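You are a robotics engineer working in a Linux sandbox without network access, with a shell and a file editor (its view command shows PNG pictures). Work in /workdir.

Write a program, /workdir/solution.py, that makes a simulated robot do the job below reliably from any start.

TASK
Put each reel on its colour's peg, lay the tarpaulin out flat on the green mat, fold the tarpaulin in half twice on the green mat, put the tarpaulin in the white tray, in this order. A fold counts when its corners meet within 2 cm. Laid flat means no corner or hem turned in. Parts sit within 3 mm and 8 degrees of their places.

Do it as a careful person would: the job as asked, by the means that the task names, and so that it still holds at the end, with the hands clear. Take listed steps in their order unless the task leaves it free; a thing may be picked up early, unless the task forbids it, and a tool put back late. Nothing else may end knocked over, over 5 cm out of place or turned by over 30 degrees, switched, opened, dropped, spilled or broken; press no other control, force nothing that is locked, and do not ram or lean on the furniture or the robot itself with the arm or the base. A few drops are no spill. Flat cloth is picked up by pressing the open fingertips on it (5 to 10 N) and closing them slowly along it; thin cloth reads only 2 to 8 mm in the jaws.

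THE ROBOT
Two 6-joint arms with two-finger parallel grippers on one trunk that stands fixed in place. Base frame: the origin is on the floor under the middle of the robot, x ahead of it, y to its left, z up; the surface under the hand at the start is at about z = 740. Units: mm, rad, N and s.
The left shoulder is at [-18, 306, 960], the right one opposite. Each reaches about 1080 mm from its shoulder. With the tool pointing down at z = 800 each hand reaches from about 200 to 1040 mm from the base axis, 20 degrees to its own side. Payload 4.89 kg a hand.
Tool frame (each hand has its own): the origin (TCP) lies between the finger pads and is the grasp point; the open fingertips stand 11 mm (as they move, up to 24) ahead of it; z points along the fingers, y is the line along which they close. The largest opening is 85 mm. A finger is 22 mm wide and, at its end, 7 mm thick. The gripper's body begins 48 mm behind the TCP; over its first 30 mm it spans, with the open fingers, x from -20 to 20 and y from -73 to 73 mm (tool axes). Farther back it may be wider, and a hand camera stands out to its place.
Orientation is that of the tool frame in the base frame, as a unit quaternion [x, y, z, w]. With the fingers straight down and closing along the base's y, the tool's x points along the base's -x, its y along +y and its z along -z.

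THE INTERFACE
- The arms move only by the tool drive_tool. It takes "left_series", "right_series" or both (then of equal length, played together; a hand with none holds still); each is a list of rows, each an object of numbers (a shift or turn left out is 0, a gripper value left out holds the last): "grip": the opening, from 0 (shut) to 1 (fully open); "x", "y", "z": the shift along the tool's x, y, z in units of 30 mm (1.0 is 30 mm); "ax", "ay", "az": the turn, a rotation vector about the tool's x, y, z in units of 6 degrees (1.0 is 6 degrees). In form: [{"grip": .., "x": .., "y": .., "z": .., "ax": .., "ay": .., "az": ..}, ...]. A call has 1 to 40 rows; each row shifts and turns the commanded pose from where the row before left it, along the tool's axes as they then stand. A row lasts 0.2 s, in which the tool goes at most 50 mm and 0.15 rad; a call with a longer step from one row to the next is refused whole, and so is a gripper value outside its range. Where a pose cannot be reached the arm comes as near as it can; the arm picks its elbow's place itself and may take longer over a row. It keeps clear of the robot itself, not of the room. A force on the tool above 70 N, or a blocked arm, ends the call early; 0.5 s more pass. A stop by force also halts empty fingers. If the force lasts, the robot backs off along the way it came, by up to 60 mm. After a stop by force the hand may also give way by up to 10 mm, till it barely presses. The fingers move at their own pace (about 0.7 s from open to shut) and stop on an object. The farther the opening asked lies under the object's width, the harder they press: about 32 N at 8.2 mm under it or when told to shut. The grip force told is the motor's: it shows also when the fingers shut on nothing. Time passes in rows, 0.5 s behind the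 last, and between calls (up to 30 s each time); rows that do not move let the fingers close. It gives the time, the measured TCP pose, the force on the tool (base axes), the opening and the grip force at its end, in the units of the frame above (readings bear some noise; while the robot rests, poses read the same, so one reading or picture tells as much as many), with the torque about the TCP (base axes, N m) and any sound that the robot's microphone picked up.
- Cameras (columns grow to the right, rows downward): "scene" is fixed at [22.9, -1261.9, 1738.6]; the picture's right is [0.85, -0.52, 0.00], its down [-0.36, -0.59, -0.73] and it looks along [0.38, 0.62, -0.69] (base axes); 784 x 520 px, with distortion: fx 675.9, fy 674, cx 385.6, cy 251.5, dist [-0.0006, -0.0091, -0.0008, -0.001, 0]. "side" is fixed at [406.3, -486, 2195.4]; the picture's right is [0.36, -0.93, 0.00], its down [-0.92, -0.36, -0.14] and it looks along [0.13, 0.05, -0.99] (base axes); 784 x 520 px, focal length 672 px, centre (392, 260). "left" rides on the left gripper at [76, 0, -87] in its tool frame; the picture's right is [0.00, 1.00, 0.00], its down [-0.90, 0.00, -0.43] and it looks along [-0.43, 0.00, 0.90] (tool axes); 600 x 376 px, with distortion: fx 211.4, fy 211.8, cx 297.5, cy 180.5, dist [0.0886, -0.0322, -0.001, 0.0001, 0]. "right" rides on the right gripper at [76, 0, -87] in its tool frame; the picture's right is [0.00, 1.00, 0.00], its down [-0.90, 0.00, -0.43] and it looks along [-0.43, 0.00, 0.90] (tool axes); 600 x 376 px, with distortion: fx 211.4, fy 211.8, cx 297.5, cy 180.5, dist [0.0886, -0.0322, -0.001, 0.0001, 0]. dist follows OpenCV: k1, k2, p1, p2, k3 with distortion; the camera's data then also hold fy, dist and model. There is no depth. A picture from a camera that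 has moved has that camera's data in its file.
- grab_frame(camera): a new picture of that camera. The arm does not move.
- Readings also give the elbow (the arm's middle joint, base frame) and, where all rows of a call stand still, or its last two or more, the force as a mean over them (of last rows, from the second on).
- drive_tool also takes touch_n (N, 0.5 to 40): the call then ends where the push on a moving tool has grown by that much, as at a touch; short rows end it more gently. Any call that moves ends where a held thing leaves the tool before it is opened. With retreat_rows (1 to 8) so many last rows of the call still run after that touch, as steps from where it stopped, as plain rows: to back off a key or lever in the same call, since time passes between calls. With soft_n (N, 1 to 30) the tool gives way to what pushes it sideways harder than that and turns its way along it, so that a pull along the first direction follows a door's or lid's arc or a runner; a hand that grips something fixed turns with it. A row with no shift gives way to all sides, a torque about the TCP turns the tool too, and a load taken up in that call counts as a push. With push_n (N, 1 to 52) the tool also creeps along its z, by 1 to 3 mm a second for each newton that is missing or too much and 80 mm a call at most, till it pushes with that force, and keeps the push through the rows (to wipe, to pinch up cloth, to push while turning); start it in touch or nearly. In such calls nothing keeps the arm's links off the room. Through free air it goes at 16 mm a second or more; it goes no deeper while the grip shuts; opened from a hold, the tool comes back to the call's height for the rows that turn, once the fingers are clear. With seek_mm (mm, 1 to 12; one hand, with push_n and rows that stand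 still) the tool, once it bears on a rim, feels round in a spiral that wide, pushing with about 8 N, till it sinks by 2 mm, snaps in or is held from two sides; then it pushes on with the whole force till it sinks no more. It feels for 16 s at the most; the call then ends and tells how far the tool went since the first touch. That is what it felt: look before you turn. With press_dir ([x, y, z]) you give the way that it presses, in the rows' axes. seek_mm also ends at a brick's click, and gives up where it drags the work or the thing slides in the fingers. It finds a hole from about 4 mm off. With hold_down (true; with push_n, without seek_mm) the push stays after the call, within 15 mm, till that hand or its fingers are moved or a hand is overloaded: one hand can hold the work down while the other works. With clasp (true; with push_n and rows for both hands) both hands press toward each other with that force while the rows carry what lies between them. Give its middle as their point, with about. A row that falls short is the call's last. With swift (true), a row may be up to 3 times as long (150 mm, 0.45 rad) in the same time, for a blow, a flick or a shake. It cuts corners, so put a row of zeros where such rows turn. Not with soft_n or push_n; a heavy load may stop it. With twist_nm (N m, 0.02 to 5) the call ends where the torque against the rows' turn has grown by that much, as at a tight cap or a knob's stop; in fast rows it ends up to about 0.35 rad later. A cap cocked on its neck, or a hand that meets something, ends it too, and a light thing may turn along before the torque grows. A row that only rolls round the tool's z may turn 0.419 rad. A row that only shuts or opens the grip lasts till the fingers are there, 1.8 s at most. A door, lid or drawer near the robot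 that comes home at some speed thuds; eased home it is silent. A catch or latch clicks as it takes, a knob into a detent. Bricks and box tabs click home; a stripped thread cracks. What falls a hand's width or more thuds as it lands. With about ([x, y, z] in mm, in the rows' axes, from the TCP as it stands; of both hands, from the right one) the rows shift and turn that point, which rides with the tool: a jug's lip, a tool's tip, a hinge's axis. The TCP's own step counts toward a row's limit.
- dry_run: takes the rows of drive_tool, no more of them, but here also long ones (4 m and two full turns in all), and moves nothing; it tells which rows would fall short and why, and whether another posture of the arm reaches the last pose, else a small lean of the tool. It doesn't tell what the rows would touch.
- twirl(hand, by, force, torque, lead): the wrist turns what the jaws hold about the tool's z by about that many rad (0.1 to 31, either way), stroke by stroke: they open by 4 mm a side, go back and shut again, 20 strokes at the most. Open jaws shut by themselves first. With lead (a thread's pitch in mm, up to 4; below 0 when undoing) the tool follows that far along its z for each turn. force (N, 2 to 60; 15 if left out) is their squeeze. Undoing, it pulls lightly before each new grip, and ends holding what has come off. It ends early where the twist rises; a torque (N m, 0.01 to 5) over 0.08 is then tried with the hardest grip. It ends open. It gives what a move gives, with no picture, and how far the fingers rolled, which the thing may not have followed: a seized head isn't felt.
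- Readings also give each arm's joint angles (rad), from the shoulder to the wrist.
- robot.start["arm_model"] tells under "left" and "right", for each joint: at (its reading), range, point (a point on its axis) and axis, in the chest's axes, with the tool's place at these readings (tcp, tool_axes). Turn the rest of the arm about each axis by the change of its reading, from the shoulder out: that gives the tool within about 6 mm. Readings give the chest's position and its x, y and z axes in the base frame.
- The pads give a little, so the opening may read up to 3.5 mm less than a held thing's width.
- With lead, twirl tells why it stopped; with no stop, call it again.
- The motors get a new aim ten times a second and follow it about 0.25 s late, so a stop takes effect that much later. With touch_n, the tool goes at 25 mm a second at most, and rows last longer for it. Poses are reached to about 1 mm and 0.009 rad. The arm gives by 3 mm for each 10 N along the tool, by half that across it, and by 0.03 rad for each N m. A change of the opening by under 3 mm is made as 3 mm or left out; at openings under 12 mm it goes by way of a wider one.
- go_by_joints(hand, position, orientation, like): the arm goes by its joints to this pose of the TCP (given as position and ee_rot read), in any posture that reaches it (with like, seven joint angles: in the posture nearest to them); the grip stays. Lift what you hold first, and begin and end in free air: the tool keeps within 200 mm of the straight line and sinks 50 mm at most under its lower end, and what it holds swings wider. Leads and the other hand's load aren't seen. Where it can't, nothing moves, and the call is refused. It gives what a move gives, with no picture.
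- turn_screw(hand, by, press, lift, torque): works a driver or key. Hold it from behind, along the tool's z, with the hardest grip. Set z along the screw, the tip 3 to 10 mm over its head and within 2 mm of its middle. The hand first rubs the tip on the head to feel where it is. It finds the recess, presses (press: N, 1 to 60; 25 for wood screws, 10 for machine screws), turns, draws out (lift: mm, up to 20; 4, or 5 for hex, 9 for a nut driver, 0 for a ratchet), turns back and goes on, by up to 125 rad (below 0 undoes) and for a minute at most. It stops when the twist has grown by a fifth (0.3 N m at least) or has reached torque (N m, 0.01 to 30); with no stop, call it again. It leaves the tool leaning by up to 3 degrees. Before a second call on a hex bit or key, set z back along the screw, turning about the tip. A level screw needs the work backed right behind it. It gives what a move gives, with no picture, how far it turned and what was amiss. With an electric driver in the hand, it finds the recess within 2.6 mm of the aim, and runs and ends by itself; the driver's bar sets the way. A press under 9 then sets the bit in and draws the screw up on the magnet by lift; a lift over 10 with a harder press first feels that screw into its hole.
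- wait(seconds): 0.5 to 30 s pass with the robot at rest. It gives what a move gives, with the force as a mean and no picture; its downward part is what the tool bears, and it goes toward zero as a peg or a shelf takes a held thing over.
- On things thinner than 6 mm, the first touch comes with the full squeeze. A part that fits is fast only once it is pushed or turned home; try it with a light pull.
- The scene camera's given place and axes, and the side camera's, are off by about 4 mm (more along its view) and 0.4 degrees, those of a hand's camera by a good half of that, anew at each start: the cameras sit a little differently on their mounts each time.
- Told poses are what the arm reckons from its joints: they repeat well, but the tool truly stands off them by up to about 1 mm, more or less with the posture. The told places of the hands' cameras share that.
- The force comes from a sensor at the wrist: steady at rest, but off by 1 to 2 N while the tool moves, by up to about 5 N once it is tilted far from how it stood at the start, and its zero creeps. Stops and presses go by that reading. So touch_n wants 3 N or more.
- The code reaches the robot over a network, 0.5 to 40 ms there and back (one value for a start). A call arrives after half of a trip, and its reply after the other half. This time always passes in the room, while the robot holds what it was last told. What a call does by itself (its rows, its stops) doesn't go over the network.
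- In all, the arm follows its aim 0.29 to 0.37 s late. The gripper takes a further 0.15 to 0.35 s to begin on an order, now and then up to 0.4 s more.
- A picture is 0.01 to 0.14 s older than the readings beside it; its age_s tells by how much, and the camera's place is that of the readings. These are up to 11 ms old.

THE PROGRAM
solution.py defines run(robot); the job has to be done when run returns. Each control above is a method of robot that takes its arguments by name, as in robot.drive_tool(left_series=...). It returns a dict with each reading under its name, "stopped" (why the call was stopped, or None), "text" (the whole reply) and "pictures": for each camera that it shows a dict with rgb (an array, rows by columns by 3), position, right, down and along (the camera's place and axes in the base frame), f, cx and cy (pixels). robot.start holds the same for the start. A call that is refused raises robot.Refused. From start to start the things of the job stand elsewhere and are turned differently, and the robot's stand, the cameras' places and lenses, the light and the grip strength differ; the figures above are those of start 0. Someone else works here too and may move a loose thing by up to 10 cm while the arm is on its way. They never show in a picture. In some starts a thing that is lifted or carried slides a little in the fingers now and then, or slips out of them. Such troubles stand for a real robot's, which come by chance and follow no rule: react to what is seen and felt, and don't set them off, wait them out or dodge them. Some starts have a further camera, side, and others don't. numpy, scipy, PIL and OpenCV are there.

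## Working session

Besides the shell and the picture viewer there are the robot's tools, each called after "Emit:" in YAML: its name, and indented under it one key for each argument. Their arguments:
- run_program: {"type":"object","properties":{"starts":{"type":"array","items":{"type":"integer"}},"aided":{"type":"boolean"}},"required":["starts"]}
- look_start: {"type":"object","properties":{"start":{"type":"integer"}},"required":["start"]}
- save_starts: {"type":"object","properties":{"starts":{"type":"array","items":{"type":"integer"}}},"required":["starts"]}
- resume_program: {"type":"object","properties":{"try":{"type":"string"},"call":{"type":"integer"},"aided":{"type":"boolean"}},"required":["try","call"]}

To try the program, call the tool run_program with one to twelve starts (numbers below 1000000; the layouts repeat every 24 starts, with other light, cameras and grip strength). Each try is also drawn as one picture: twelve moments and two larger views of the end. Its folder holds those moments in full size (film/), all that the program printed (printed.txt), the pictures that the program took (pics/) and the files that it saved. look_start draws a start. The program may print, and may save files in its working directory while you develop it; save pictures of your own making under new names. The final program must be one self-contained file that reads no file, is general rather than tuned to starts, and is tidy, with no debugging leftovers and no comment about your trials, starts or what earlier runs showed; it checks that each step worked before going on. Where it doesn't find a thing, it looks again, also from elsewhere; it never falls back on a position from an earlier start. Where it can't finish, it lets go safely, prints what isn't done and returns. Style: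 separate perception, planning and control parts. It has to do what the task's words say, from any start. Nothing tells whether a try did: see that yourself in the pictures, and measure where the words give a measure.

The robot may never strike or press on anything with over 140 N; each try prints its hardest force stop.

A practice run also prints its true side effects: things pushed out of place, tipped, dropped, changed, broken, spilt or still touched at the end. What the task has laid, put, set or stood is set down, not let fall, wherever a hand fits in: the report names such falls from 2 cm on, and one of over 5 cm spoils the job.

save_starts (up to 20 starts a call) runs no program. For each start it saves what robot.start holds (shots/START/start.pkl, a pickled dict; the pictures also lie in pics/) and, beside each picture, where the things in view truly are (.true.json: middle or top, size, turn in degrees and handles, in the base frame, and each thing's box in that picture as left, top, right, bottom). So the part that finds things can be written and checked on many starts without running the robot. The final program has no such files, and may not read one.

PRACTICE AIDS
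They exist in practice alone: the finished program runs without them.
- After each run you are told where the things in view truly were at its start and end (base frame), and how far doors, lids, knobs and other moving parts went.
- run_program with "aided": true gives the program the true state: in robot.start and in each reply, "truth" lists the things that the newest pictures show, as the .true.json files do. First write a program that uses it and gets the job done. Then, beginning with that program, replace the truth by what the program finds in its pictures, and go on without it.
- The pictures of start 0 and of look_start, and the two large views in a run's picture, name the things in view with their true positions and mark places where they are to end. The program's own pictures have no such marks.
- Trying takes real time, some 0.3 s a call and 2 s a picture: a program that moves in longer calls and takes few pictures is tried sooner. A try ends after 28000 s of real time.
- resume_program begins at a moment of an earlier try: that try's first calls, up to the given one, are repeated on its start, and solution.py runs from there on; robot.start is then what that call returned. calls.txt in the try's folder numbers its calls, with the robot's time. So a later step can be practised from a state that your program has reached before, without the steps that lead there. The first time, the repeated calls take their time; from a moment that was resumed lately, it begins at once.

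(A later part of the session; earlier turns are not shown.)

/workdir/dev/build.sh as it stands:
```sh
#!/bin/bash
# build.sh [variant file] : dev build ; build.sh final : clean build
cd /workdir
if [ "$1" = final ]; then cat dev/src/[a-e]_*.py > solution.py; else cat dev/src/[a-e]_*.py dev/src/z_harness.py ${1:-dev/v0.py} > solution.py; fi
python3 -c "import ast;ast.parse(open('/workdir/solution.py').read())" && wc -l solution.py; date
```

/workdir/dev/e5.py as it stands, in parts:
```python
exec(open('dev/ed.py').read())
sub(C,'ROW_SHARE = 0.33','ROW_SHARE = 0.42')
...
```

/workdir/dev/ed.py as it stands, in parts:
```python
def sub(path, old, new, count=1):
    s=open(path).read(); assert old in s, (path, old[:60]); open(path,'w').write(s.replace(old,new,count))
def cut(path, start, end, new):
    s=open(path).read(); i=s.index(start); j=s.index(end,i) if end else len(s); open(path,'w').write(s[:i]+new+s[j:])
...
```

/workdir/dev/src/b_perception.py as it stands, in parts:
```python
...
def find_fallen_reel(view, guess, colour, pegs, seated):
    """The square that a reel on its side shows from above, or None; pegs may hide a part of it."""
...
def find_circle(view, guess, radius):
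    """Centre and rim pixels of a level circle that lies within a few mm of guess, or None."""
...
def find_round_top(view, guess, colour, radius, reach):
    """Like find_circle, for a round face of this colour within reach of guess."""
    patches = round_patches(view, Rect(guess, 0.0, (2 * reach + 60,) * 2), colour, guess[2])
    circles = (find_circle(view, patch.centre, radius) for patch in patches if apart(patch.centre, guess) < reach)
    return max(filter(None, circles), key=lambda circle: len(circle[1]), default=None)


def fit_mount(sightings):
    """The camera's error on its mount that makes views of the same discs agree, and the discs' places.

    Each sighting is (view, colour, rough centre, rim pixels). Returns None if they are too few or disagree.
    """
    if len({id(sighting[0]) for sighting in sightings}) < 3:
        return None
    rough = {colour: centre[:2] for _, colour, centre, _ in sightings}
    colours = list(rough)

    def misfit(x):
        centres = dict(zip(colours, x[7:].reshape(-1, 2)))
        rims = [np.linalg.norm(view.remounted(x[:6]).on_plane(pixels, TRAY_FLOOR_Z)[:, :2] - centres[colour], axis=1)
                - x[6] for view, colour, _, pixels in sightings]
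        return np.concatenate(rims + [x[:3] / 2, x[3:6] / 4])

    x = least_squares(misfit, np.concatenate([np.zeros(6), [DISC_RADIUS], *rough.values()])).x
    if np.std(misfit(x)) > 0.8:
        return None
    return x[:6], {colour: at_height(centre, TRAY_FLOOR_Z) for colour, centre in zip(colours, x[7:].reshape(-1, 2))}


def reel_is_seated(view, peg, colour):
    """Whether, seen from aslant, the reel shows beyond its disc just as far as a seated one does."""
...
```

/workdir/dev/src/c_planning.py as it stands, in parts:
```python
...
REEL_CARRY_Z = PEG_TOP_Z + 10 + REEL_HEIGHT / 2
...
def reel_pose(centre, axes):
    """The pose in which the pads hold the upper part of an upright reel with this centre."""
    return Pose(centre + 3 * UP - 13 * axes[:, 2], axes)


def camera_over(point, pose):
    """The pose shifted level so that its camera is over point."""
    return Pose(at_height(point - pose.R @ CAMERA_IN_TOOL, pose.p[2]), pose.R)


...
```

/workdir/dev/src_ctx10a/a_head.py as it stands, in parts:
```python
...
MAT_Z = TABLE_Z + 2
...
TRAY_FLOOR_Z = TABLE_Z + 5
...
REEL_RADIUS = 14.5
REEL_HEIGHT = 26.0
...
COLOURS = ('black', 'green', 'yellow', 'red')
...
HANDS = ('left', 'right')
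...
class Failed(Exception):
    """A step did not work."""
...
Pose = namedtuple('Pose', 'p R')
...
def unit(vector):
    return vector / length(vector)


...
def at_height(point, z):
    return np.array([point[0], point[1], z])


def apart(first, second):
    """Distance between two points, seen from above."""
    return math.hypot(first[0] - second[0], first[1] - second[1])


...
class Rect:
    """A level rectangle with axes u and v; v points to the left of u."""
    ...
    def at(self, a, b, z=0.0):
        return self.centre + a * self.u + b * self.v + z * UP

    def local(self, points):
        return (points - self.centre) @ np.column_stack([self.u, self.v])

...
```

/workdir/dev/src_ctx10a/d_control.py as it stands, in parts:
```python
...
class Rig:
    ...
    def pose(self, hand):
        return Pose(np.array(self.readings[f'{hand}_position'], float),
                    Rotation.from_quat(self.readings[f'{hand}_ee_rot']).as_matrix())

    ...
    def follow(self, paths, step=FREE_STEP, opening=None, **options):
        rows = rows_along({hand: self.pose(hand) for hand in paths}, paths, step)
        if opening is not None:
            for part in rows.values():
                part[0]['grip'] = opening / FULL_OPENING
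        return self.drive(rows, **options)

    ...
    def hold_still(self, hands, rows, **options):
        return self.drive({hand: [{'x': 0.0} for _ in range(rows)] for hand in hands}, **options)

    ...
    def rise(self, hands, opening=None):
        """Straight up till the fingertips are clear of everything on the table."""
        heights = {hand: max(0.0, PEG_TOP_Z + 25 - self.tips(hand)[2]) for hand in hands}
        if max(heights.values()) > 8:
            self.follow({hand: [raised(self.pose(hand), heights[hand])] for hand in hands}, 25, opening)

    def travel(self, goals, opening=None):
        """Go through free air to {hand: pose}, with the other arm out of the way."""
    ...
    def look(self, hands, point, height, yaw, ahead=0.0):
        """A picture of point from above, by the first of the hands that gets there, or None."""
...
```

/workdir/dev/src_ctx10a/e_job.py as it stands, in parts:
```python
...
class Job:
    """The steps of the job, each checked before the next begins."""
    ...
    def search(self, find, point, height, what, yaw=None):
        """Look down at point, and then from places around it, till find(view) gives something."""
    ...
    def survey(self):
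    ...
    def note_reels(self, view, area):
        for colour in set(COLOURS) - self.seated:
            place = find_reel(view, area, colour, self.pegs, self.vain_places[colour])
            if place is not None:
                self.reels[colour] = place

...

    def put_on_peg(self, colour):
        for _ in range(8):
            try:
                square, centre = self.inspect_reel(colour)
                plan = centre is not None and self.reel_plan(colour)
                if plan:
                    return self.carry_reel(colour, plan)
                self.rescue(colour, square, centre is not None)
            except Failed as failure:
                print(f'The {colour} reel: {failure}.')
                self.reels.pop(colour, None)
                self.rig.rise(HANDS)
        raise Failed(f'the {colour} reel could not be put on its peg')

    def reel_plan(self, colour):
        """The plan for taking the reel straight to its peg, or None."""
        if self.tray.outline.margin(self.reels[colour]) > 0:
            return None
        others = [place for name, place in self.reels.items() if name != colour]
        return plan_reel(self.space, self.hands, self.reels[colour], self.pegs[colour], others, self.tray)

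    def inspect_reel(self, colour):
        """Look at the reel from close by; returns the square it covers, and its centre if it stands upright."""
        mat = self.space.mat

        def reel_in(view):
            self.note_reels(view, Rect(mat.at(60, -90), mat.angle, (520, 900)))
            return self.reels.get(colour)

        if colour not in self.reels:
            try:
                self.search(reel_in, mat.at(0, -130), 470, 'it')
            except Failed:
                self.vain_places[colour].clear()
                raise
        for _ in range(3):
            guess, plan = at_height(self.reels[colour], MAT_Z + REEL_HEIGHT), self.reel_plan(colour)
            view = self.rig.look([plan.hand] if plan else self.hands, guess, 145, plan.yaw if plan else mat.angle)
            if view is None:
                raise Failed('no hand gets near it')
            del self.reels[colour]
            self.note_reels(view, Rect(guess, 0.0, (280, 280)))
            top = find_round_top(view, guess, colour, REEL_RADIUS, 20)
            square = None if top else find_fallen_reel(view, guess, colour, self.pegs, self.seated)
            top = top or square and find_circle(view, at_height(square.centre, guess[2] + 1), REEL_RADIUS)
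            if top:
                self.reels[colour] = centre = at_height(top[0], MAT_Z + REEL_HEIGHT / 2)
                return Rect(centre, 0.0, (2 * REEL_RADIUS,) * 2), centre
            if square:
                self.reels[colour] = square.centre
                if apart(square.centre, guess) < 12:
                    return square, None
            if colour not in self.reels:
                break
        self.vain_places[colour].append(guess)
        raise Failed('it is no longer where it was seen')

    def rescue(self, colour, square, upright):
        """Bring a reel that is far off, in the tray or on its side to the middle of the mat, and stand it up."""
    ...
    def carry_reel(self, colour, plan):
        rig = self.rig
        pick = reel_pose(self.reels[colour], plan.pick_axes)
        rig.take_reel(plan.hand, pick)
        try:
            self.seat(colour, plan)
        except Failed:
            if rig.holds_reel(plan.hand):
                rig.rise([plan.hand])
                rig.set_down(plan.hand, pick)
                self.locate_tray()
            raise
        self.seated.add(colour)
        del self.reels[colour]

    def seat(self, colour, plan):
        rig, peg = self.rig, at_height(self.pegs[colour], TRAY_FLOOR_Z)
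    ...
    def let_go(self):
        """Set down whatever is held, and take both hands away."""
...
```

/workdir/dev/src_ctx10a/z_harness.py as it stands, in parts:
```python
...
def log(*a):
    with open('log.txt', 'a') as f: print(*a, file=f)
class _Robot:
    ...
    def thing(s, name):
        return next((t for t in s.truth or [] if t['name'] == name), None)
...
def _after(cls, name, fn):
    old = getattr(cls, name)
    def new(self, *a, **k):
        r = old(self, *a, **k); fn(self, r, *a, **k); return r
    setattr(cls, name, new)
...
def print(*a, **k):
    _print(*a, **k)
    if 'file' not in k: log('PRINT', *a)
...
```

View /workdir/runs/043_start967/film.png

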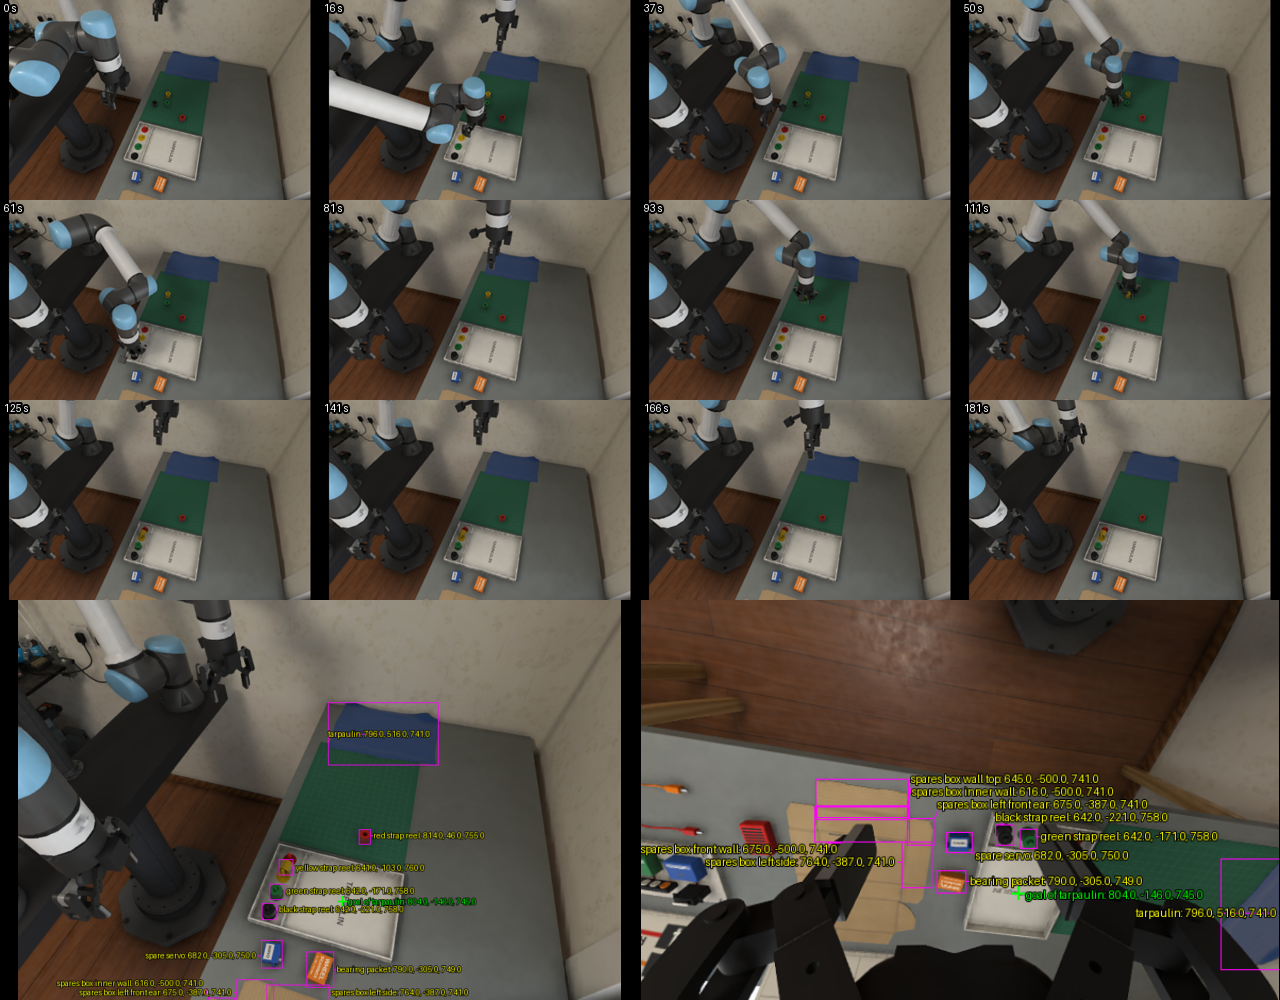

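```bash
cd /workdir && sed -n 72,100p runs/043_start967/log.txt | cut -c1-200; cat dev/lp.py; cat dev/mont.py; sed -n 60,80p runs/043_start967/calls.txt | cut -c1-160; cat dev/xb.sh; cat dev/x9.py; cat dev/xlib.py
```

```text
  #62 grab left
TAKE left [698.6 189.3 771. ] 90.0 true []
  #63 t108.8 r216 2 rows {} ('l', [698.7, 189.6, 818.2], [-0.3, 0.3, 0.0], 50.4) 
  #64 t111.4 r220 4 rows {'touch_n': 8} ('l', [698.9, 189.1, 770.3], [-0.4, -0.2, 0.4], 50.4) 
  #65 t113.6 r224 1 rows {} ('l', [698.9, 189.1, 770.4], [-0.4, -0.2, 0.4], 28.8) 
  #66 t114.9 r227 3 rows {} ('l', [698.5, 189.2, 817.4], [-0.1, 0.0, 0.4], 28.8) 
  #67 t118.6 r234 15 rows {} ('l', [641.2, -44.4, 818.9], [0.0, -0.1, 0.3], 28.8) 
  #68 grab left
  #69 t120.0 r239 4 rows {} ('l', [640.9, -121.5, 818.6], [-0.1, 0.2, 0.4], 18.0) STOP stopped in row 4 (left hand): the held thing left the tool; the commanded pose is now the measured one
PRINT The yellow reel: stopped in row 4 (left hand): the held thing left the tool; the commanded pose is now the measured one.
  #70 t120.9 r240 1 rows {} ('l', [640.5, -121.8, 828.7], [-0.4, -0.2, 0.3], 21.2) ('r', [464.8, -348.4, 1040.7], [-1.0, 0.4, 0.4], 85.2) 
  #71 t124.0 r245 12 rows {} ('l', [744.2, 58.0, 1124.7], [-0.1, -0.5, 0.4], 85.2) 
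  #72 grab left
  #73 t125.4 r248 3 rows {} ('l', [682.5, 97.6, 1195.7], [-0.5, -0.1, 0.0], 85.2) 
  #74 grab left
  #75 t126.9 r252 3 rows {} ('l', [744.7, 30.3, 1188.2], [0.9, 0.1, 0.2], 85.2) 
  #76 grab left
  #77 t128.3 r255 3 rows {} ('l', [658.8, -21.3, 1253.0], [1.0, -0.2, 0.6], 85.2) 
  #78 grab left
  #79 t129.7 r258 3 rows {} ('l', [623.1, 57.7, 1266.7], [-0.2, 0.2, 0.5], 85.2) 
  #80 grab left
PRINT The yellow reel: it was not found.
  #81 t131.8 r262 6 rows {} ('l', [743.3, 58.8, 1125.2], [0.3, -0.2, 0.4], 85.2) 
  #82 grab left
  #83 t133.2 r265 3 rows {} ('l', [682.4, 98.0, 1194.9], [-0.4, 0.1, 0.1], 85.2) 
  #84 grab left
  #85 t134.6 r269 3 rows {} ('l', [744.3, 31.0, 1188.6], [0.8, 0.2, 0.2], 85.2) 
  #86 grab left
  #87 t136.1 r272 3 rows {} ('l', [659.0, -21.1, 1253.5], [0.6, 0.2, 0.4], 85.2) 
import sys,pickle,json,glob,time,os
exec(''.join(open(f).read() for f in sorted(glob.glob('/workdir/dev/src/[a-e]_*.py'))))
np.set_printoptions(precision=2,suppress=True,linewidth=200)
def pic(f):
    f=f.replace('.png',''); d=json.load(open(f+'.json')); d['rgb']=cv2.imread(f+'.png')[:,:,::-1].copy()
    return View(f.split('_')[-1],d)
def show(ims,cols=None,name='dev/o.jpg'):
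    ims=[np.uint8(np.clip(i if i.ndim==3 else np.repeat(i[...,None],3,2),0,1)*255)[:,:,::-1] for i in map(np.float32,ims)]
    h=max(i.shape[0] for i in ims); w=max(i.shape[1] for i in ims)
    ims=[cv2.copyMakeBorder(i,0,h-i.shape[0]+2,0,w-i.shape[1]+2,0) for i in ims]; cols=cols or len(ims)
    while len(ims)%cols: ims.append(np.zeros_like(ims[0]))
    cv2.imwrite('/workdir/'+name,np.vstack([np.hstack(ims[i:i+cols]) for i in range(0,len(ims),cols)]),[1,92])
#!/usr/bin/env python3
import sys,glob,os,cv2,numpy as np
# mont.py run cols width idx... (indices into the sorted picture list, negative from the end)
d=glob.glob(f'/workdir/runs/{sys.argv[1]}*')[0]; cols=int(sys.argv[2]); w=int(sys.argv[3])
fs=sorted(glob.glob(d+'/pics/*.png'),key=lambda f:int(os.path.basename(f).split('_')[0]))
ims=[]
for i in sys.argv[4:]:
    f=next((g for g in fs if int(os.path.basename(g).split('_')[0])==int(i[1:])),None) if i[0]=='n' else fs[int(i)]; im=cv2.imread(f)
    if os.environ.get('C'): x,y,a,b=map(int,os.environ['C'].split(',')); im=im[y:b,x:a]
    h=ims[0].shape[0] if ims else int(w*im.shape[0]/im.shape[1])
    im=cv2.resize(im,(w,h),interpolation=cv2.INTER_CUBIC); cv2.putText(im,os.path.basename(f)[:-4],(4,14),0,0.45,(0,0,255),1); ims.append(im)
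while len(ims)%cols: ims.append(ims[0]*0)
cv2.imwrite('/workdir/dev/o.jpg',np.vstack([np.hstack(ims[i:i+cols]) for i in range(0,len(ims),cols)]),[1,90])
60 104.5 s grab_frame
61 107.6 s drive_tool
62 107.7 s grab_frame
63 108.8 s drive_tool
64 111.4 s drive_tool
65 113.6 s drive_tool
66 114.9 s drive_tool
67 118.6 s drive_tool
68 118.6 s grab_frame
69 120.0 s drive_tool
70 120.9 s drive_tool
71 124.0 s drive_tool
72 124.0 s grab_frame
73 125.4 s drive_tool
74 125.5 s grab_frame
75 126.9 s drive_tool
76 126.9 s grab_frame
77 128.3 s drive_tool
78 128.3 s grab_frame
79 129.7 s drive_tool
80 129.8 s grab_frame
#!/bin/bash
cd /workdir; cat dev/xlib.py $1 > dev/_x.py; dev/build.sh dev/_x.py; ls runs | tail -1
PARENT = '034'
DEFAULTS = {}
PARAMS = {}
def _cs(rig, r, paths):
    rig.view('scene'); _tarp(rig.robot, 'carry')
_after(Rig, 'carry', _cs)
_kt = Rig.keeps_to
def _kt2(rig, paths, step):
    if len(paths) == 2 or step != LAY_STEP: return _kt(rig, paths, step)
    (h, p), = paths.items()
    for i in range(0, len(p), 4):
        r = _kt(rig, {h: p[i:i + 4]}, step); rig.view('scene'); _tarp(rig.robot, 'carry')
    return r
Rig.keeps_to = _kt2
def experiment(job):
    job.measure(Rect((620.4, -457.6), math.radians(40.6), (181.5, 273.3)))
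    job.open_side = -job.space.mat.v; job.lower_shift = -job.space.mat.u
    job.fold_again()
    job.stow()

# ---- resume helpers
import re as _re, os as _os, json as _json
def _nums(s): return [float(x) for x in _re.findall(r'-?\d+\.?\d*(?:e-?\d+)?', s)]
def run(robot):
    n = int(_os.path.basename(_os.getcwd())[:3]); k = int(_os.getcwd().split('start')[1])
    P = dict(DEFAULTS); P.update(PARAMS.get(n, {})); globals()['P'] = P
    log('LAYOUT', k % 24, PARAMS.get(n, {}), _time.strftime('%H:%M:%S'))
    R = _Robot(robot)
    job = Job(R)
    start = _pk.load(open(f'/workdir/shots/{k % 24}/start.pkl', 'rb'))
    for l in open(f'/workdir/runs/{PARENT}_start{k}/log.txt'):
        if l.startswith('CALIB') and 'None' not in l: job.rig.mounts[l.split()[1]] = np.array(_nums(l[:l.index('{')]))
        if l.startswith('SURVEY'):
            x = _nums(l); mat = Rect(x[:2], math.radians(x[2]), MAT_SIZE)
            job.space = job.rig.space = Workspace(start, mat, mat.at(0, x[5] - 100))
            job.tray = Tray(Rect(x[11:13], math.radians(x[13]), TRAY_SIZE), Rect(x[6:8], math.radians(x[8]), BAY_SIZE))
        if l.startswith('SHEET 1') and job.sheet is None:
            x = _nums(l); c = np.array([[x[11 + 2 * i], x[12 + 2 * i], 0] for i in range(4)])
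            job.sheet = Sheet(Rect(x[1:3], math.radians(x[3]), x[4:6]), c, c)
    job.hands = job.space.hands_near(job.space.mat.centre)
    job.folds_done = 1; job.open_side = -job.sheet.rect.u; job.lower_shift = 10 * job.space.mat.u; globals().update(P)
    try: experiment(job)
    except Exception: log('CRASH', _tb.format_exc()); _print('CRASH')
    log('END', _time.strftime('%H:%M:%S'), R.clock)
def snap(job, tag, cams=('scene',)):
    for c in cams: job.rig.view(c)
    _tarp(job.rig.robot, tag)
def true_corners(job):
    return np.array([at_height(c, 0) for c in job.rig.robot.thing('tarpaulin')['own_corners']], float)
```

```bash
cd /workdir && python3 dev/mont.py 043_start967 2 600 n67 n76 n78 n86
```

```text
(no output)
```

View /workdir/dev/o.jpg

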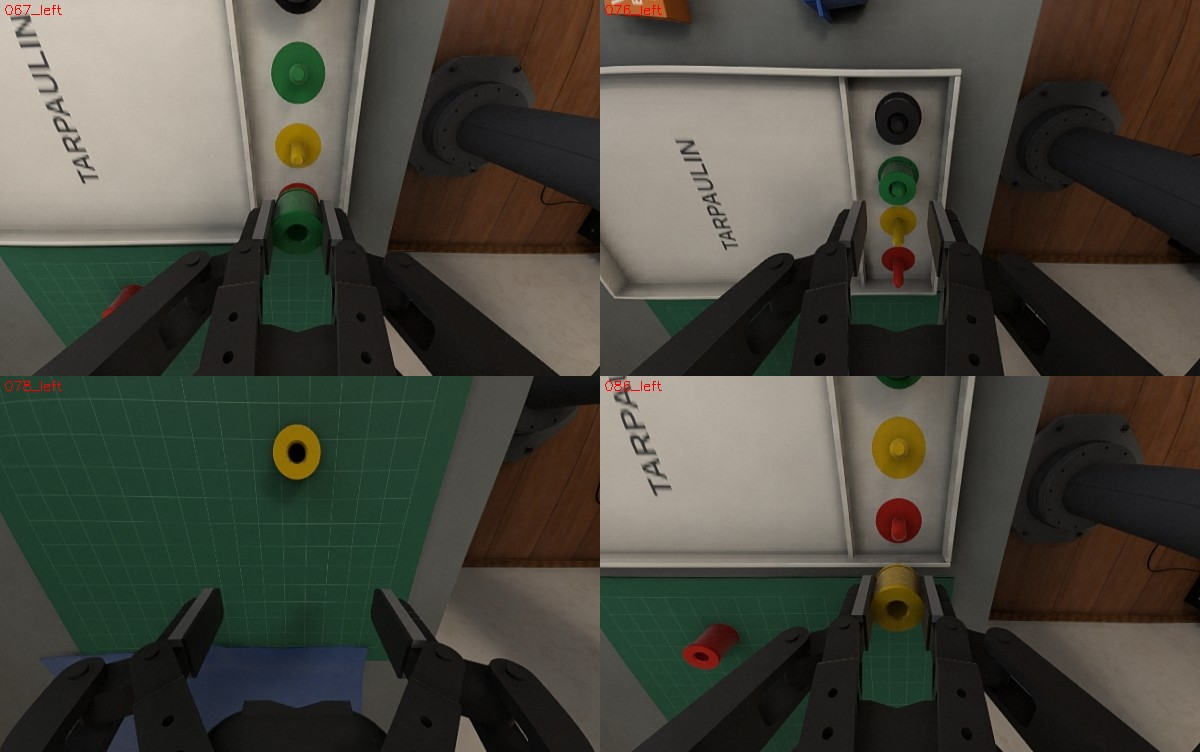

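```bash
cd /workdir && C=200,0,520,200 python3 dev/mont.py 043_start967 2 640 n90 n93 n95 n97
```

```text
(no output)
```

View /workdir/dev/o.jpg

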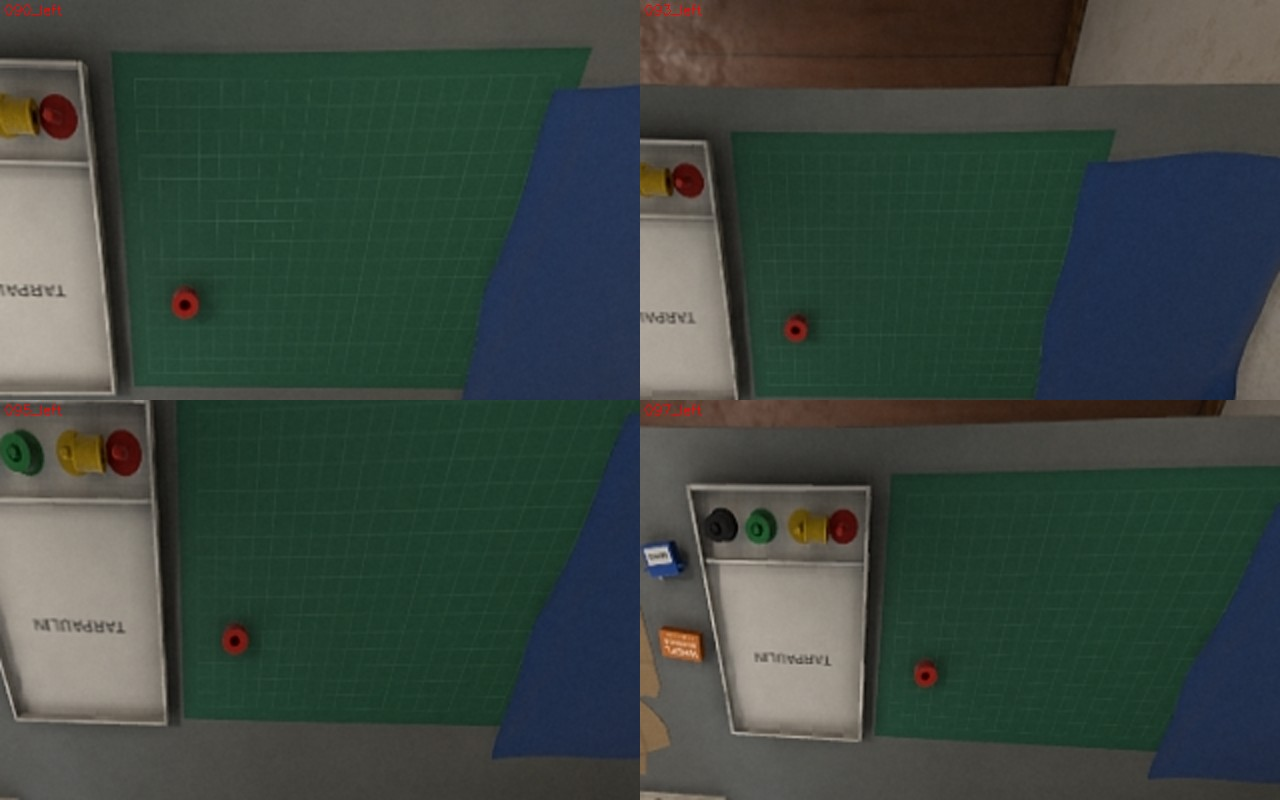

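```bash
cd /workdir && for f in dev/x10.py dev/x8.py dev/x7.py; do echo "== $f"; cat $f | head -50; done; ls runs | tr '\n' ' ' | cut -c1-3000 | tail -c 900
```

```text
== dev/x10.py
PARENT = '040'
DEFAULTS = {'FLIP': False, 'OVER': 25., 'ASIDE': 0., 'TURN': 0}
PARAMS = {}
def _kt(rig, r, paths, step):
    if step == LAY_STEP: rig.view('scene'); rig.view('right'); _tarp(rig.robot, 'carry')
_after(Rig, 'keeps_to', _kt)
def experiment(job):
    job.folds_done = 2
    job.measure(Rect((684.3, 153.6), math.radians(3.4), (131, 183)))
    bay = job.tray.bay.facing(job.space.mat.u)
    plan = job.carry_by_hem(np.full(2, OVER), lambda grasp: hem_plans(job.space, {'left': ASIDE}, grasp, into_the_bay(grasp, job.sheet, bay, FLIP)))
    job.rig.let_slip(plan.grips, 16)
    job.measure(Rect(bay.centre, bay.angle, job.sheet.rect.size))
== dev/x8.py
PARENT = '016'
DEFAULTS = {'MODE': 'hem', 'HS': ('right',), 'OFF': 0, 'LEAN': 0.6}
PARAMS = {32: {}, 33: {'OFF': 25}}
def _cs(rig, r, paths):
    rig.view('scene'); _tarp(rig.robot, 'carry')
_after(Rig, 'carry', _cs)
def into_the_bay(start, sheet, bay):
    askew = wrap(bearing(sheet.rect.centre - near_hem(sheet).centre) - start.angle)
    depths, sides = Rect(start.point, start.angle + askew, (0, 0)).local(sheet.corners).T
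    hang = depths.max()
    end = bay.at(45, -(sides.min() + sides.max()) / 2, TRAY_FLOOR_Z)
    clear = TRAY_RIM_Z + hang + 25
    lift = [Station(at_height(start.point + way * heading(start.angle), z), start.angle, lean)
            for way, z, lean in ((5, TABLE_Z + 30, 0.7), (60, TABLE_Z + hang, 0.3), (90, clear, 0))]
    landing = [(100, clear - TRAY_FLOOR_Z, 0), (100, hang + 5, 0), (72, hang - 12, 0.2), (30, hang - 50, 0.4), (0, HEM_HEIGHT + 3, LEAN)]
    return lift + [Station(end - way * bay.u + height * UP, bay.angle + askew, -lean) for way, height, lean in landing]
def experiment(job):
    self = job
    job.folds_done = 2; job.measure(Rect((691.8, 203.1), math.radians(4.9), (135, 185)))
    job.open_side = -job.space.mat.v
    self.half_turn()
    self.jut_out([OVERHANG + 7, OVERHANG])
    self.locate_tray()
    rig, grasp = self.rig, self.grasp_station()
    bay = self.tray.bay.facing(self.edge.u)
    stations = into_the_bay(grasp, self.sheet, bay)
    hold = self.find_hold(HS, grasp, stations)
    if len(HS) == 1: hold = hold._replace(span=-2 * OFF)
    self.take_hem(hold, grasp, stations)
    rig.carry(hem_paths(hold, stations[:4]))
    rig.carry(hem_paths(hold, stations[4:]))
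    rig.let_slip(hold.slants, HEM_RELEASE - 4)
    self.measure(Rect(bay.centre, bay.angle, self.sheet.rect.size))
== dev/x7.py
PARENT = '016'
DEFAULTS = {}
PARAMS = {28: {'STOW_HANDS': ('right',)}, 29: {'FOLD_HANDS': ('right',), 'STOW_HANDS': ('right',)}}
def _cs(rig, r, paths):
    rig.view('scene'); _tarp(rig.robot, 'carry')
_after(Rig, 'carry', _cs)
def experiment(job):
    job.fold_again()
    job.stow()
art4 027_start0 027_start11 027_start5 027_start6 027_start8 027_start9 028_start4 029_start4 030_start4 031_start4 032_start4 033_start4 034_start0 034_start10 034_start11 034_start13 034_start19 034_start6 035_start0 036_start0 037_start241 037_start242 037_start244 037_start245 037_start247 037_start248 037_start249 037_start263 038_start242 038_start243 038_start245 038_start252 038_start254 038_start255 038_start256 038_start258 038_start260 038_start261 038_start262 038_start263 039_start48 039_start49 039_start52 039_start56 039_start59 039_start61 040_start962 040_start963 040_start965 040_start966 040_start968 040_start969 040_start970 040_start971 040_start973 040_start977 040_start979 040_start983 041_start962 042_start0 043_start1008 043_start960 043_start961 043_start964 043_start967 043_start972 043_start974 043_start975 043_start976 043_start978 043_start984 043_start997 
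```

```bash
cd /workdir && python3 - <<'EOF'
exec(open('dev/ed.py').read())
sub(B, '''def fit_mount(sightings):''', '''def find_near_reel(view, guess, colour, pegs, seated):
    """The square that a reel right under the camera covers, or None, and whether the reel stands upright."""
    top = find_round_top(view, guess, colour, REEL_RADIUS, 20)
    if not top or apart(top[0], pegs[colour]) < 12:
        square = find_fallen_reel(view, guess, colour, pegs, seated)
        top = square and find_circle(view, at_height(square.centre, guess[2] + 1), REEL_RADIUS)
        if not top:
            return square, False
    return Rect(top[0], 0.0, (2 * REEL_RADIUS,) * 2), True


def fit_mount(sightings):''')
cut(E, "    def put_on_peg(self, colour):", "    def reel_plan(self, colour):", '''    def put_on_peg(self, colour):
        for _ in range(8):
            try:
                if colour not in self.reels and not self.look_for_reel(colour):
                    if self.sits_on_peg(colour):
                        break
                    self.reels[colour] = self.pegs[colour]
                square, upright = self.inspect_reel(colour)
                plan = upright and self.reel_plan(colour)
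                if plan:
                    self.carry_reel(colour, plan)
                    break
                self.rescue(colour, square, upright)
            except Failed as failure:
                print(f'The {colour} reel: {failure}.')
                self.reels.pop(colour, None)
                self.rig.rise(HANDS)
        else:
            raise Failed(f'the {colour} reel could not be put on its peg')
        self.seated.add(colour)
        self.reels.pop(colour, None)

    def look_for_reel(self, colour):
        """Search the table from high up; returns whether the reel is seen, which it is not on or against its peg."""
        mat = self.space.mat

        def reel_in(view):
            self.note_reels(view, Rect(mat.at(60, -90), mat.angle, (520, 900)))
            return self.reels.get(colour)

        try:
            self.search(reel_in, mat.at(0, -130), 470, 'it')
        except Failed:
            self.vain_places[colour].clear()
        return colour in self.reels

    def sits_on_peg(self, colour):
        """Whether the reel is seen on its peg from both ends of the row."""
        peg = at_height(self.pegs[colour], TRAY_FLOOR_Z)
        views = (self.rig.look(self.hands, peg, 175, self.tray.outline.angle + quarter, ahead=100)
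                 for quarter in (-math.pi / 2, math.pi / 2))
        return all(view and reel_is_seated(view, peg, colour) for view in views)

''')
cut(E, "    def inspect_reel(self, colour):", "        self.vain_places[colour].append(guess)", '''    def inspect_reel(self, colour):
        """Look at the reel from close by; returns the square that it covers, and whether it stands upright."""
        for _ in range(3):
            guess, plan = at_height(self.reels[colour], MAT_Z + REEL_HEIGHT), self.reel_plan(colour)
            hands, yaw = ([plan.hand], plan.yaw) if plan else (self.hands, self.space.mat.angle)
            view = self.rig.look(hands, guess, 145, yaw)
            if view is None:
                raise Failed('no hand gets near it')
            del self.reels[colour]
            self.note_reels(view, Rect(guess, 0.0, (280, 280)))
            square, upright = find_near_reel(view, guess, colour, self.pegs, self.seated)
            if square:
                self.reels[colour] = at_height(square.centre, MAT_Z + REEL_HEIGHT / 2)
                if upright or apart(square.centre, guess) < 12:
                    return square, upright
            if colour not in self.reels:
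                break
''')
sub(E, '''            raise
        self.seated.add(colour)
        del self.reels[colour]
''', '''            raise
''')
EOF
cat dev/ed.py; sed -n '/def put_on_peg/,/def seat(/p' dev/src/e_job.py | tail -62; grep -E "CALIB|SURVEY" runs/043_start967/log.txt
```

```text
def sub(path, old, new, count=1):
    s=open(path).read(); assert old in s, (path, old[:60]); open(path,'w').write(s.replace(old,new,count))
def cut(path, start, end, new):
    s=open(path).read(); i=s.index(start); j=s.index(end,i) if end else len(s); open(path,'w').write(s[:i]+new+s[j:])
A,B,C,D,E,Z=['/workdir/dev/src/'+n for n in ('a_head.py','b_perception.py','c_planning.py','d_control.py','e_job.py','z_harness.py')]
        """The plan for taking the reel straight to its peg, or None."""
        if self.tray.outline.margin(self.reels[colour]) > 0:
            return None
        others = [place for name, place in self.reels.items() if name != colour]
        return plan_reel(self.space, self.hands, self.reels[colour], self.pegs[colour], others, self.tray)

    def inspect_reel(self, colour):
        """Look at the reel from close by; returns the square that it covers, and whether it stands upright."""
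        for _ in range(3):
            guess, plan = at_height(self.reels[colour], MAT_Z + REEL_HEIGHT), self.reel_plan(colour)
            hands, yaw = ([plan.hand], plan.yaw) if plan else (self.hands, self.space.mat.angle)
            view = self.rig.look(hands, guess, 145, yaw)
            if view is None:
                raise Failed('no hand gets near it')
            del self.reels[colour]
            self.note_reels(view, Rect(guess, 0.0, (280, 280)))
            square, upright = find_near_reel(view, guess, colour, self.pegs, self.seated)
            if square:
                self.reels[colour] = at_height(square.centre, MAT_Z + REEL_HEIGHT / 2)
                if upright or apart(square.centre, guess) < 12:
                    return square, upright
            if colour not in self.reels:
                break
        self.vain_places[colour].append(guess)
        raise Failed('it is no longer where it was seen')

    def rescue(self, colour, square, upright):
        """Bring a reel that is far off, in the tray or on its side to the middle of the mat, and stand it up."""
        rig = self.rig
        columns = [(peg, REEL_RADIUS if name in self.seated else PEG_RADIUS) for name, peg in self.pegs.items()]
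        columns += [(place, REEL_RADIUS + 3) for name, place in self.reels.items() if name != colour]
        plan = plan_rescue(self.space, self.hands, square, upright, columns, self.tray, self.tried)
        if plan is None:
            raise Failed('the fingers cannot get round it')
        hand, pose = plan.hand, rescue_pose(plan.place, plan.yaw, plan.lean)
        self.tried.append(plan.pick)
        rig.take_reel(hand, plan.pick, plan.opening, SHALLOW_GRIP)
        self.tried.clear()
        if not upright and not plan.lean:
            if rig.holds_reel_by_its_ends(hand):
                quarter = math.copysign(math.pi / 2, wrap(self.space.arms[hand].facing(pose) - plan.yaw))
                rig.set_down(hand, rescue_pose(plan.place, plan.yaw + quarter))
                rig.take_reel(hand, pose)
            rig.travel({hand: Pose(at_height(pose.p, rig.pose(hand).p[2]), pose.R)})
            pose = rescue_pose(plan.place, plan.yaw, TIPPING_LEAN)
        rig.set_down(hand, pose)
        self.reels[colour] = plan.place

    def carry_reel(self, colour, plan):
        rig = self.rig
        pick = reel_pose(self.reels[colour], plan.pick_axes)
        rig.take_reel(plan.hand, pick)
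        try:
            self.seat(colour, plan)
        except Failed:
            if rig.holds_reel(plan.hand):
                rig.rise([plan.hand])
                rig.set_down(plan.hand, pick)
                self.locate_tray()
            raise

    def seat(self, colour, plan):
CALIB right [ 1.2  2.1  1.   1.4 -1.5 -1.4] {'black': array([ 640.8, -218.2]), 'green': array([ 640.7, -169.1]), 'yellow': array([ 640.6, -120.1]), 'red': array([640.5, -70.9])}
CALIB left [ 0.2  1.2 -0.9  2.9 -0.4  7.2] {'black': array([ 641.1, -218.5]), 'green': array([ 641. , -169.4]), 'yellow': array([ 640.9, -120.3]), 'red': array([640.9, -71.1])}
SURVEY mat [[756.5 188. ] 0.0 [330. 410.]] limit 423 bay [[ 800.1 -144. ] -0.3 [240. 198.]] tray [[ 762.1 -143.8] -0.3 [330. 210.]] {'black': array([638.7,  99.6]), 'yellow': array([697. , 187.8]), 'red': array([812.8,  43. ]), 'green': array([707.4, 119.3])}
```

```bash
cd /workdir && cat > dev/v4.py <<'EOF'
def variant(k): return {}
class Dropped(Exception): pass
_rng = np.random.default_rng()
_seat0 = Job.seat
def _seat(job, colour, plan):
    if not job.drops: return _seat0(job, colour, plan)
    job.drops -= 1
    rig = job.rig; peg = at_height(job.pegs[colour], TRAY_FLOOR_Z); hand = plan.hand
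    over = reel_pose(at_height(peg, REEL_CARRY_Z), plan.place_axes); cam = camera_over(peg, over)
    s = _rng.uniform(-0.8, 1.4); back = unit(rig.pose(hand).p - cam.p); way = -back if s < 0 else unit(over.p - cam.p)
    p = cam.p - s * 120 * back if s < 0 else cam.p + min(s, 1) * (over.p - cam.p)
    p = p + at_height(_rng.normal(0, 1.5, 2), 0); run_on = 20 * way * (s < 0.9)
    rig.travel({hand: Pose(p - run_on, over.R)})
    rig.follow({hand: [Pose(p + 0.5 * run_on, over.R)]}, 10, opening=45)
    rig.hold_still([hand], 5); rig.rise([hand]); rig.view('scene')
    t = rig.robot.thing(colour + ' strap reel')
    log('DROP', colour, round(s, 2), None if t is None else (job.tray.outline.local(np.array(t['centre'], float)) - job.tray.outline.local(peg), t['centre'][2]), 'call', rig.robot.n)
    raise Dropped()
Job.seat = _seat
def experiment(robot):
    job = Job(robot); job.survey()
    for colour in COLOURS:
        job.drops = 2
        while True:
            try:
                job.put_on_peg(colour); log('ONPEG', colour); break
            except Dropped:
                job.reels.pop(colour, None)
            except Failed as f:
                log('GAVEUP', colour, f); job.reels.pop(colour, None); break
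    job.let_go()
_after(Job, 'sits_on_peg', lambda j, r, c: log('SITS', c, r))
EOF
cat > dev/x11.py <<'EOF'
PARENT = '043'
DEFAULTS = {}
PARAMS = {}
_after(Job, 'sits_on_peg', lambda j, r, c: log('SITS', c, r))
def experiment(job):
    job.folds_done = 0
    job.pegs = {'black': np.array([641.1, -218.5, 745]), 'green': np.array([641., -169.4, 745]), 'yellow': np.array([640.9, -120.3, 745]), 'red': np.array([640.9, -71.1, 745])}
    job.seated = {'black', 'green'}
    job.rig.rise(HANDS)
    job.put_on_peg('yellow')
    log('SITS test', job.sits_on_peg('yellow'), job.sits_on_peg('black'), job.sits_on_peg('green'), job.sits_on_peg('red'))
EOF
sed -i 's/job.folds_done = 1; job.open_side = -job.sheet.rect.u;/job.folds_done = 1; job.open_side = job.sheet and -job.sheet.rect.u;/' dev/xlib.py; dev/xb.sh dev/x11.py; ls shots | tr '\n' ' '
```

```text
1978 solution.py
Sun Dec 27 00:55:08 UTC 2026
043_start997
0 1 10 11 12 13 14 15 16 17 18 19 2 20 21 22 23 3 4 5 6 7 8 9 
```

Emit:
resume_program:
  try: "043_start967"
  call: 69
  aided: true

```text
start 967: the program ran to its end; ended at 207 s after 60 calls; force stops 0; side effects: none; picture: runs/044_start967/film.png
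truly, at the start (base frame, mm): red strap reel middle [814.0, 46.0, 755.0], turned 126.0 degrees; yellow strap reel middle [698.0, 188.0, 755.0], turned 93.0 degrees; green strap reel middle [709.0, 120.0, 755.0], turned 126.0 degrees; black strap reel middle [641.0, 100.0, 755.0], turned -12.0 degrees; tarpaulin middle [796.0, 516.0, 741.0], its own corners [[959.0, 640.0, 723.0], [620.0, 648.0, 740.0], [621.0, 378.0, 744.0], [980.0, 396.0, 741.0]], 100% lying open; green mat top [760.0, 190.0, 742.0], turned -90.0 degrees; white tray top [803.0, -145.0, 745.0], turned -90.0 degrees; white tray middle [765.0, -145.0, 758.0], turned -90.0 degrees; spare servo middle [682.0, -305.0, 750.0], turned -82.0 degrees; bearing packet middle [790.0, -305.0, 749.0], turned -96.0 degrees; spares box left front ear middle [675.0, -387.0, 741.0], turned to -0.0 degrees (shut 90.0, open 0.0); spares box left side middle [764.0, -387.0, 741.0], turned to -0.0 degrees (shut 90.0, open 0.0)
truly, at the end (base frame, mm): red strap reel middle [814.0, 46.0, 755.0], turned 126.0 degrees; yellow strap reel middle [641.0, -121.0, 758.0], turned 75.0 degrees; green strap reel middle [642.0, -171.0, 758.0], turned 136.0 degrees; black strap reel middle [642.0, -220.0, 758.0], turned 18.0 degrees; tarpaulin middle [796.0, 516.0, 741.0], its own corners [[959.0, 640.0, 723.0], [620.0, 648.0, 740.0], [621.0, 378.0, 744.0], [980.0, 396.0, 741.0]], 100% lying open; green mat top [760.0, 190.0, 742.0], turned -90.0 degrees; white tray top [804.0, -146.0, 745.0], turned -90.0 degrees; white tray middle [766.0, -146.0, 758.0], turned -90.0 degrees; spare servo middle [682.0, -305.0, 750.0], turned -82.0 degrees; bearing packet middle [790.0, -305.0, 749.0], turned -96.0 degrees; spares box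 left front ear middle [675.0, -387.0, 741.0], turned to -0.0 degrees (shut 90.0, open 0.0); spares box inner wall middle [616.0, -500.0, 741.0], turned to -0.0 degrees (shut 90.0, open 0.0); spares box left side middle [764.0, -387.0, 741.0], turned to -0.0 degrees (shut 90.0, open 0.0); spares box wall top middle [645.0, -500.0, 741.0], turned to -0.0 degrees (shut 90.0, open 0.0); spares box front wall middle [675.0, -500.0, 741.0], turned to -0.0 degrees (shut 90.0, open 0.0); spares box left back ear middle [852.0, -387.0, 741.0], turned to 0.0 degrees (shut 90.0, open 0.0)
truly, parts that move: spares box left front ear turns from 90 (shut) to 0 (open) degrees: -0 at the start, -0 to -0 on the way, -0 at the end; spares box left side turns from 90 (shut) to 0 (open) degrees: -0 at the start, -0 to -0 on the way, -0 at the end; spares box inner wall turns from 90 (shut) to 0 (open) degrees: -0 at the start, -0 to -0 on the way, -0 at the end; spares box wall top turns from 90 (shut) to 0 (open) degrees: -0 at the start, -0 to -0 on the way, -0 at the end; spares box front wall turns from 90 (shut) to 0 (open) degrees: -0 at the start, -0 to -0 on the way, -0 at the end; spares box left back ear turns from 90 (shut) to 0 (open) degrees: 0 at the start, 0 to 0 on the way, 0 at the end; spares box left lid wing turns from 90 (shut) to 0 (open) degrees: 0 at the start, 0 to 0 on the way, 0 at the end
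The yellow reel: stopped in row 7 (left hand): the held thing left the tool; the commanded pose is now the measured one.
```

```bash
cd /workdir && grep -E "PRINT|TAKE|SEAT|RESCUE|SITS|CRASH" runs/044_start967/log.txt | cut -c1-200; dev/build.sh dev/v4.py
```

```text
SITS yellow False
RESCUE yellow [[ 641.9 -101.3] 87.0 [29. 29.]] False
TAKE left [ 641.9 -101.3  775.5] 87.0 true [[641.0, -103.0, 760.0]]
TAKE left [723.3 193.7 771. ] 90.0 true [[723.0, 193.0, 755.0]]
PRINT The yellow reel: stopped in row 7 (left hand): the held thing left the tool; the commanded pose is now the measured one.
TAKE left [700.9 132.9 771. ] 90.0 true [[700.0, 133.0, 755.0]]
SEAT True [ 641.5 -121.7  774. ] [-0.1  0.1 -0.5]
SITS yellow False
SITS black False
SITS green False
SITS red False
SITS test False False False False
1969 solution.py
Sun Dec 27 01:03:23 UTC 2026
```

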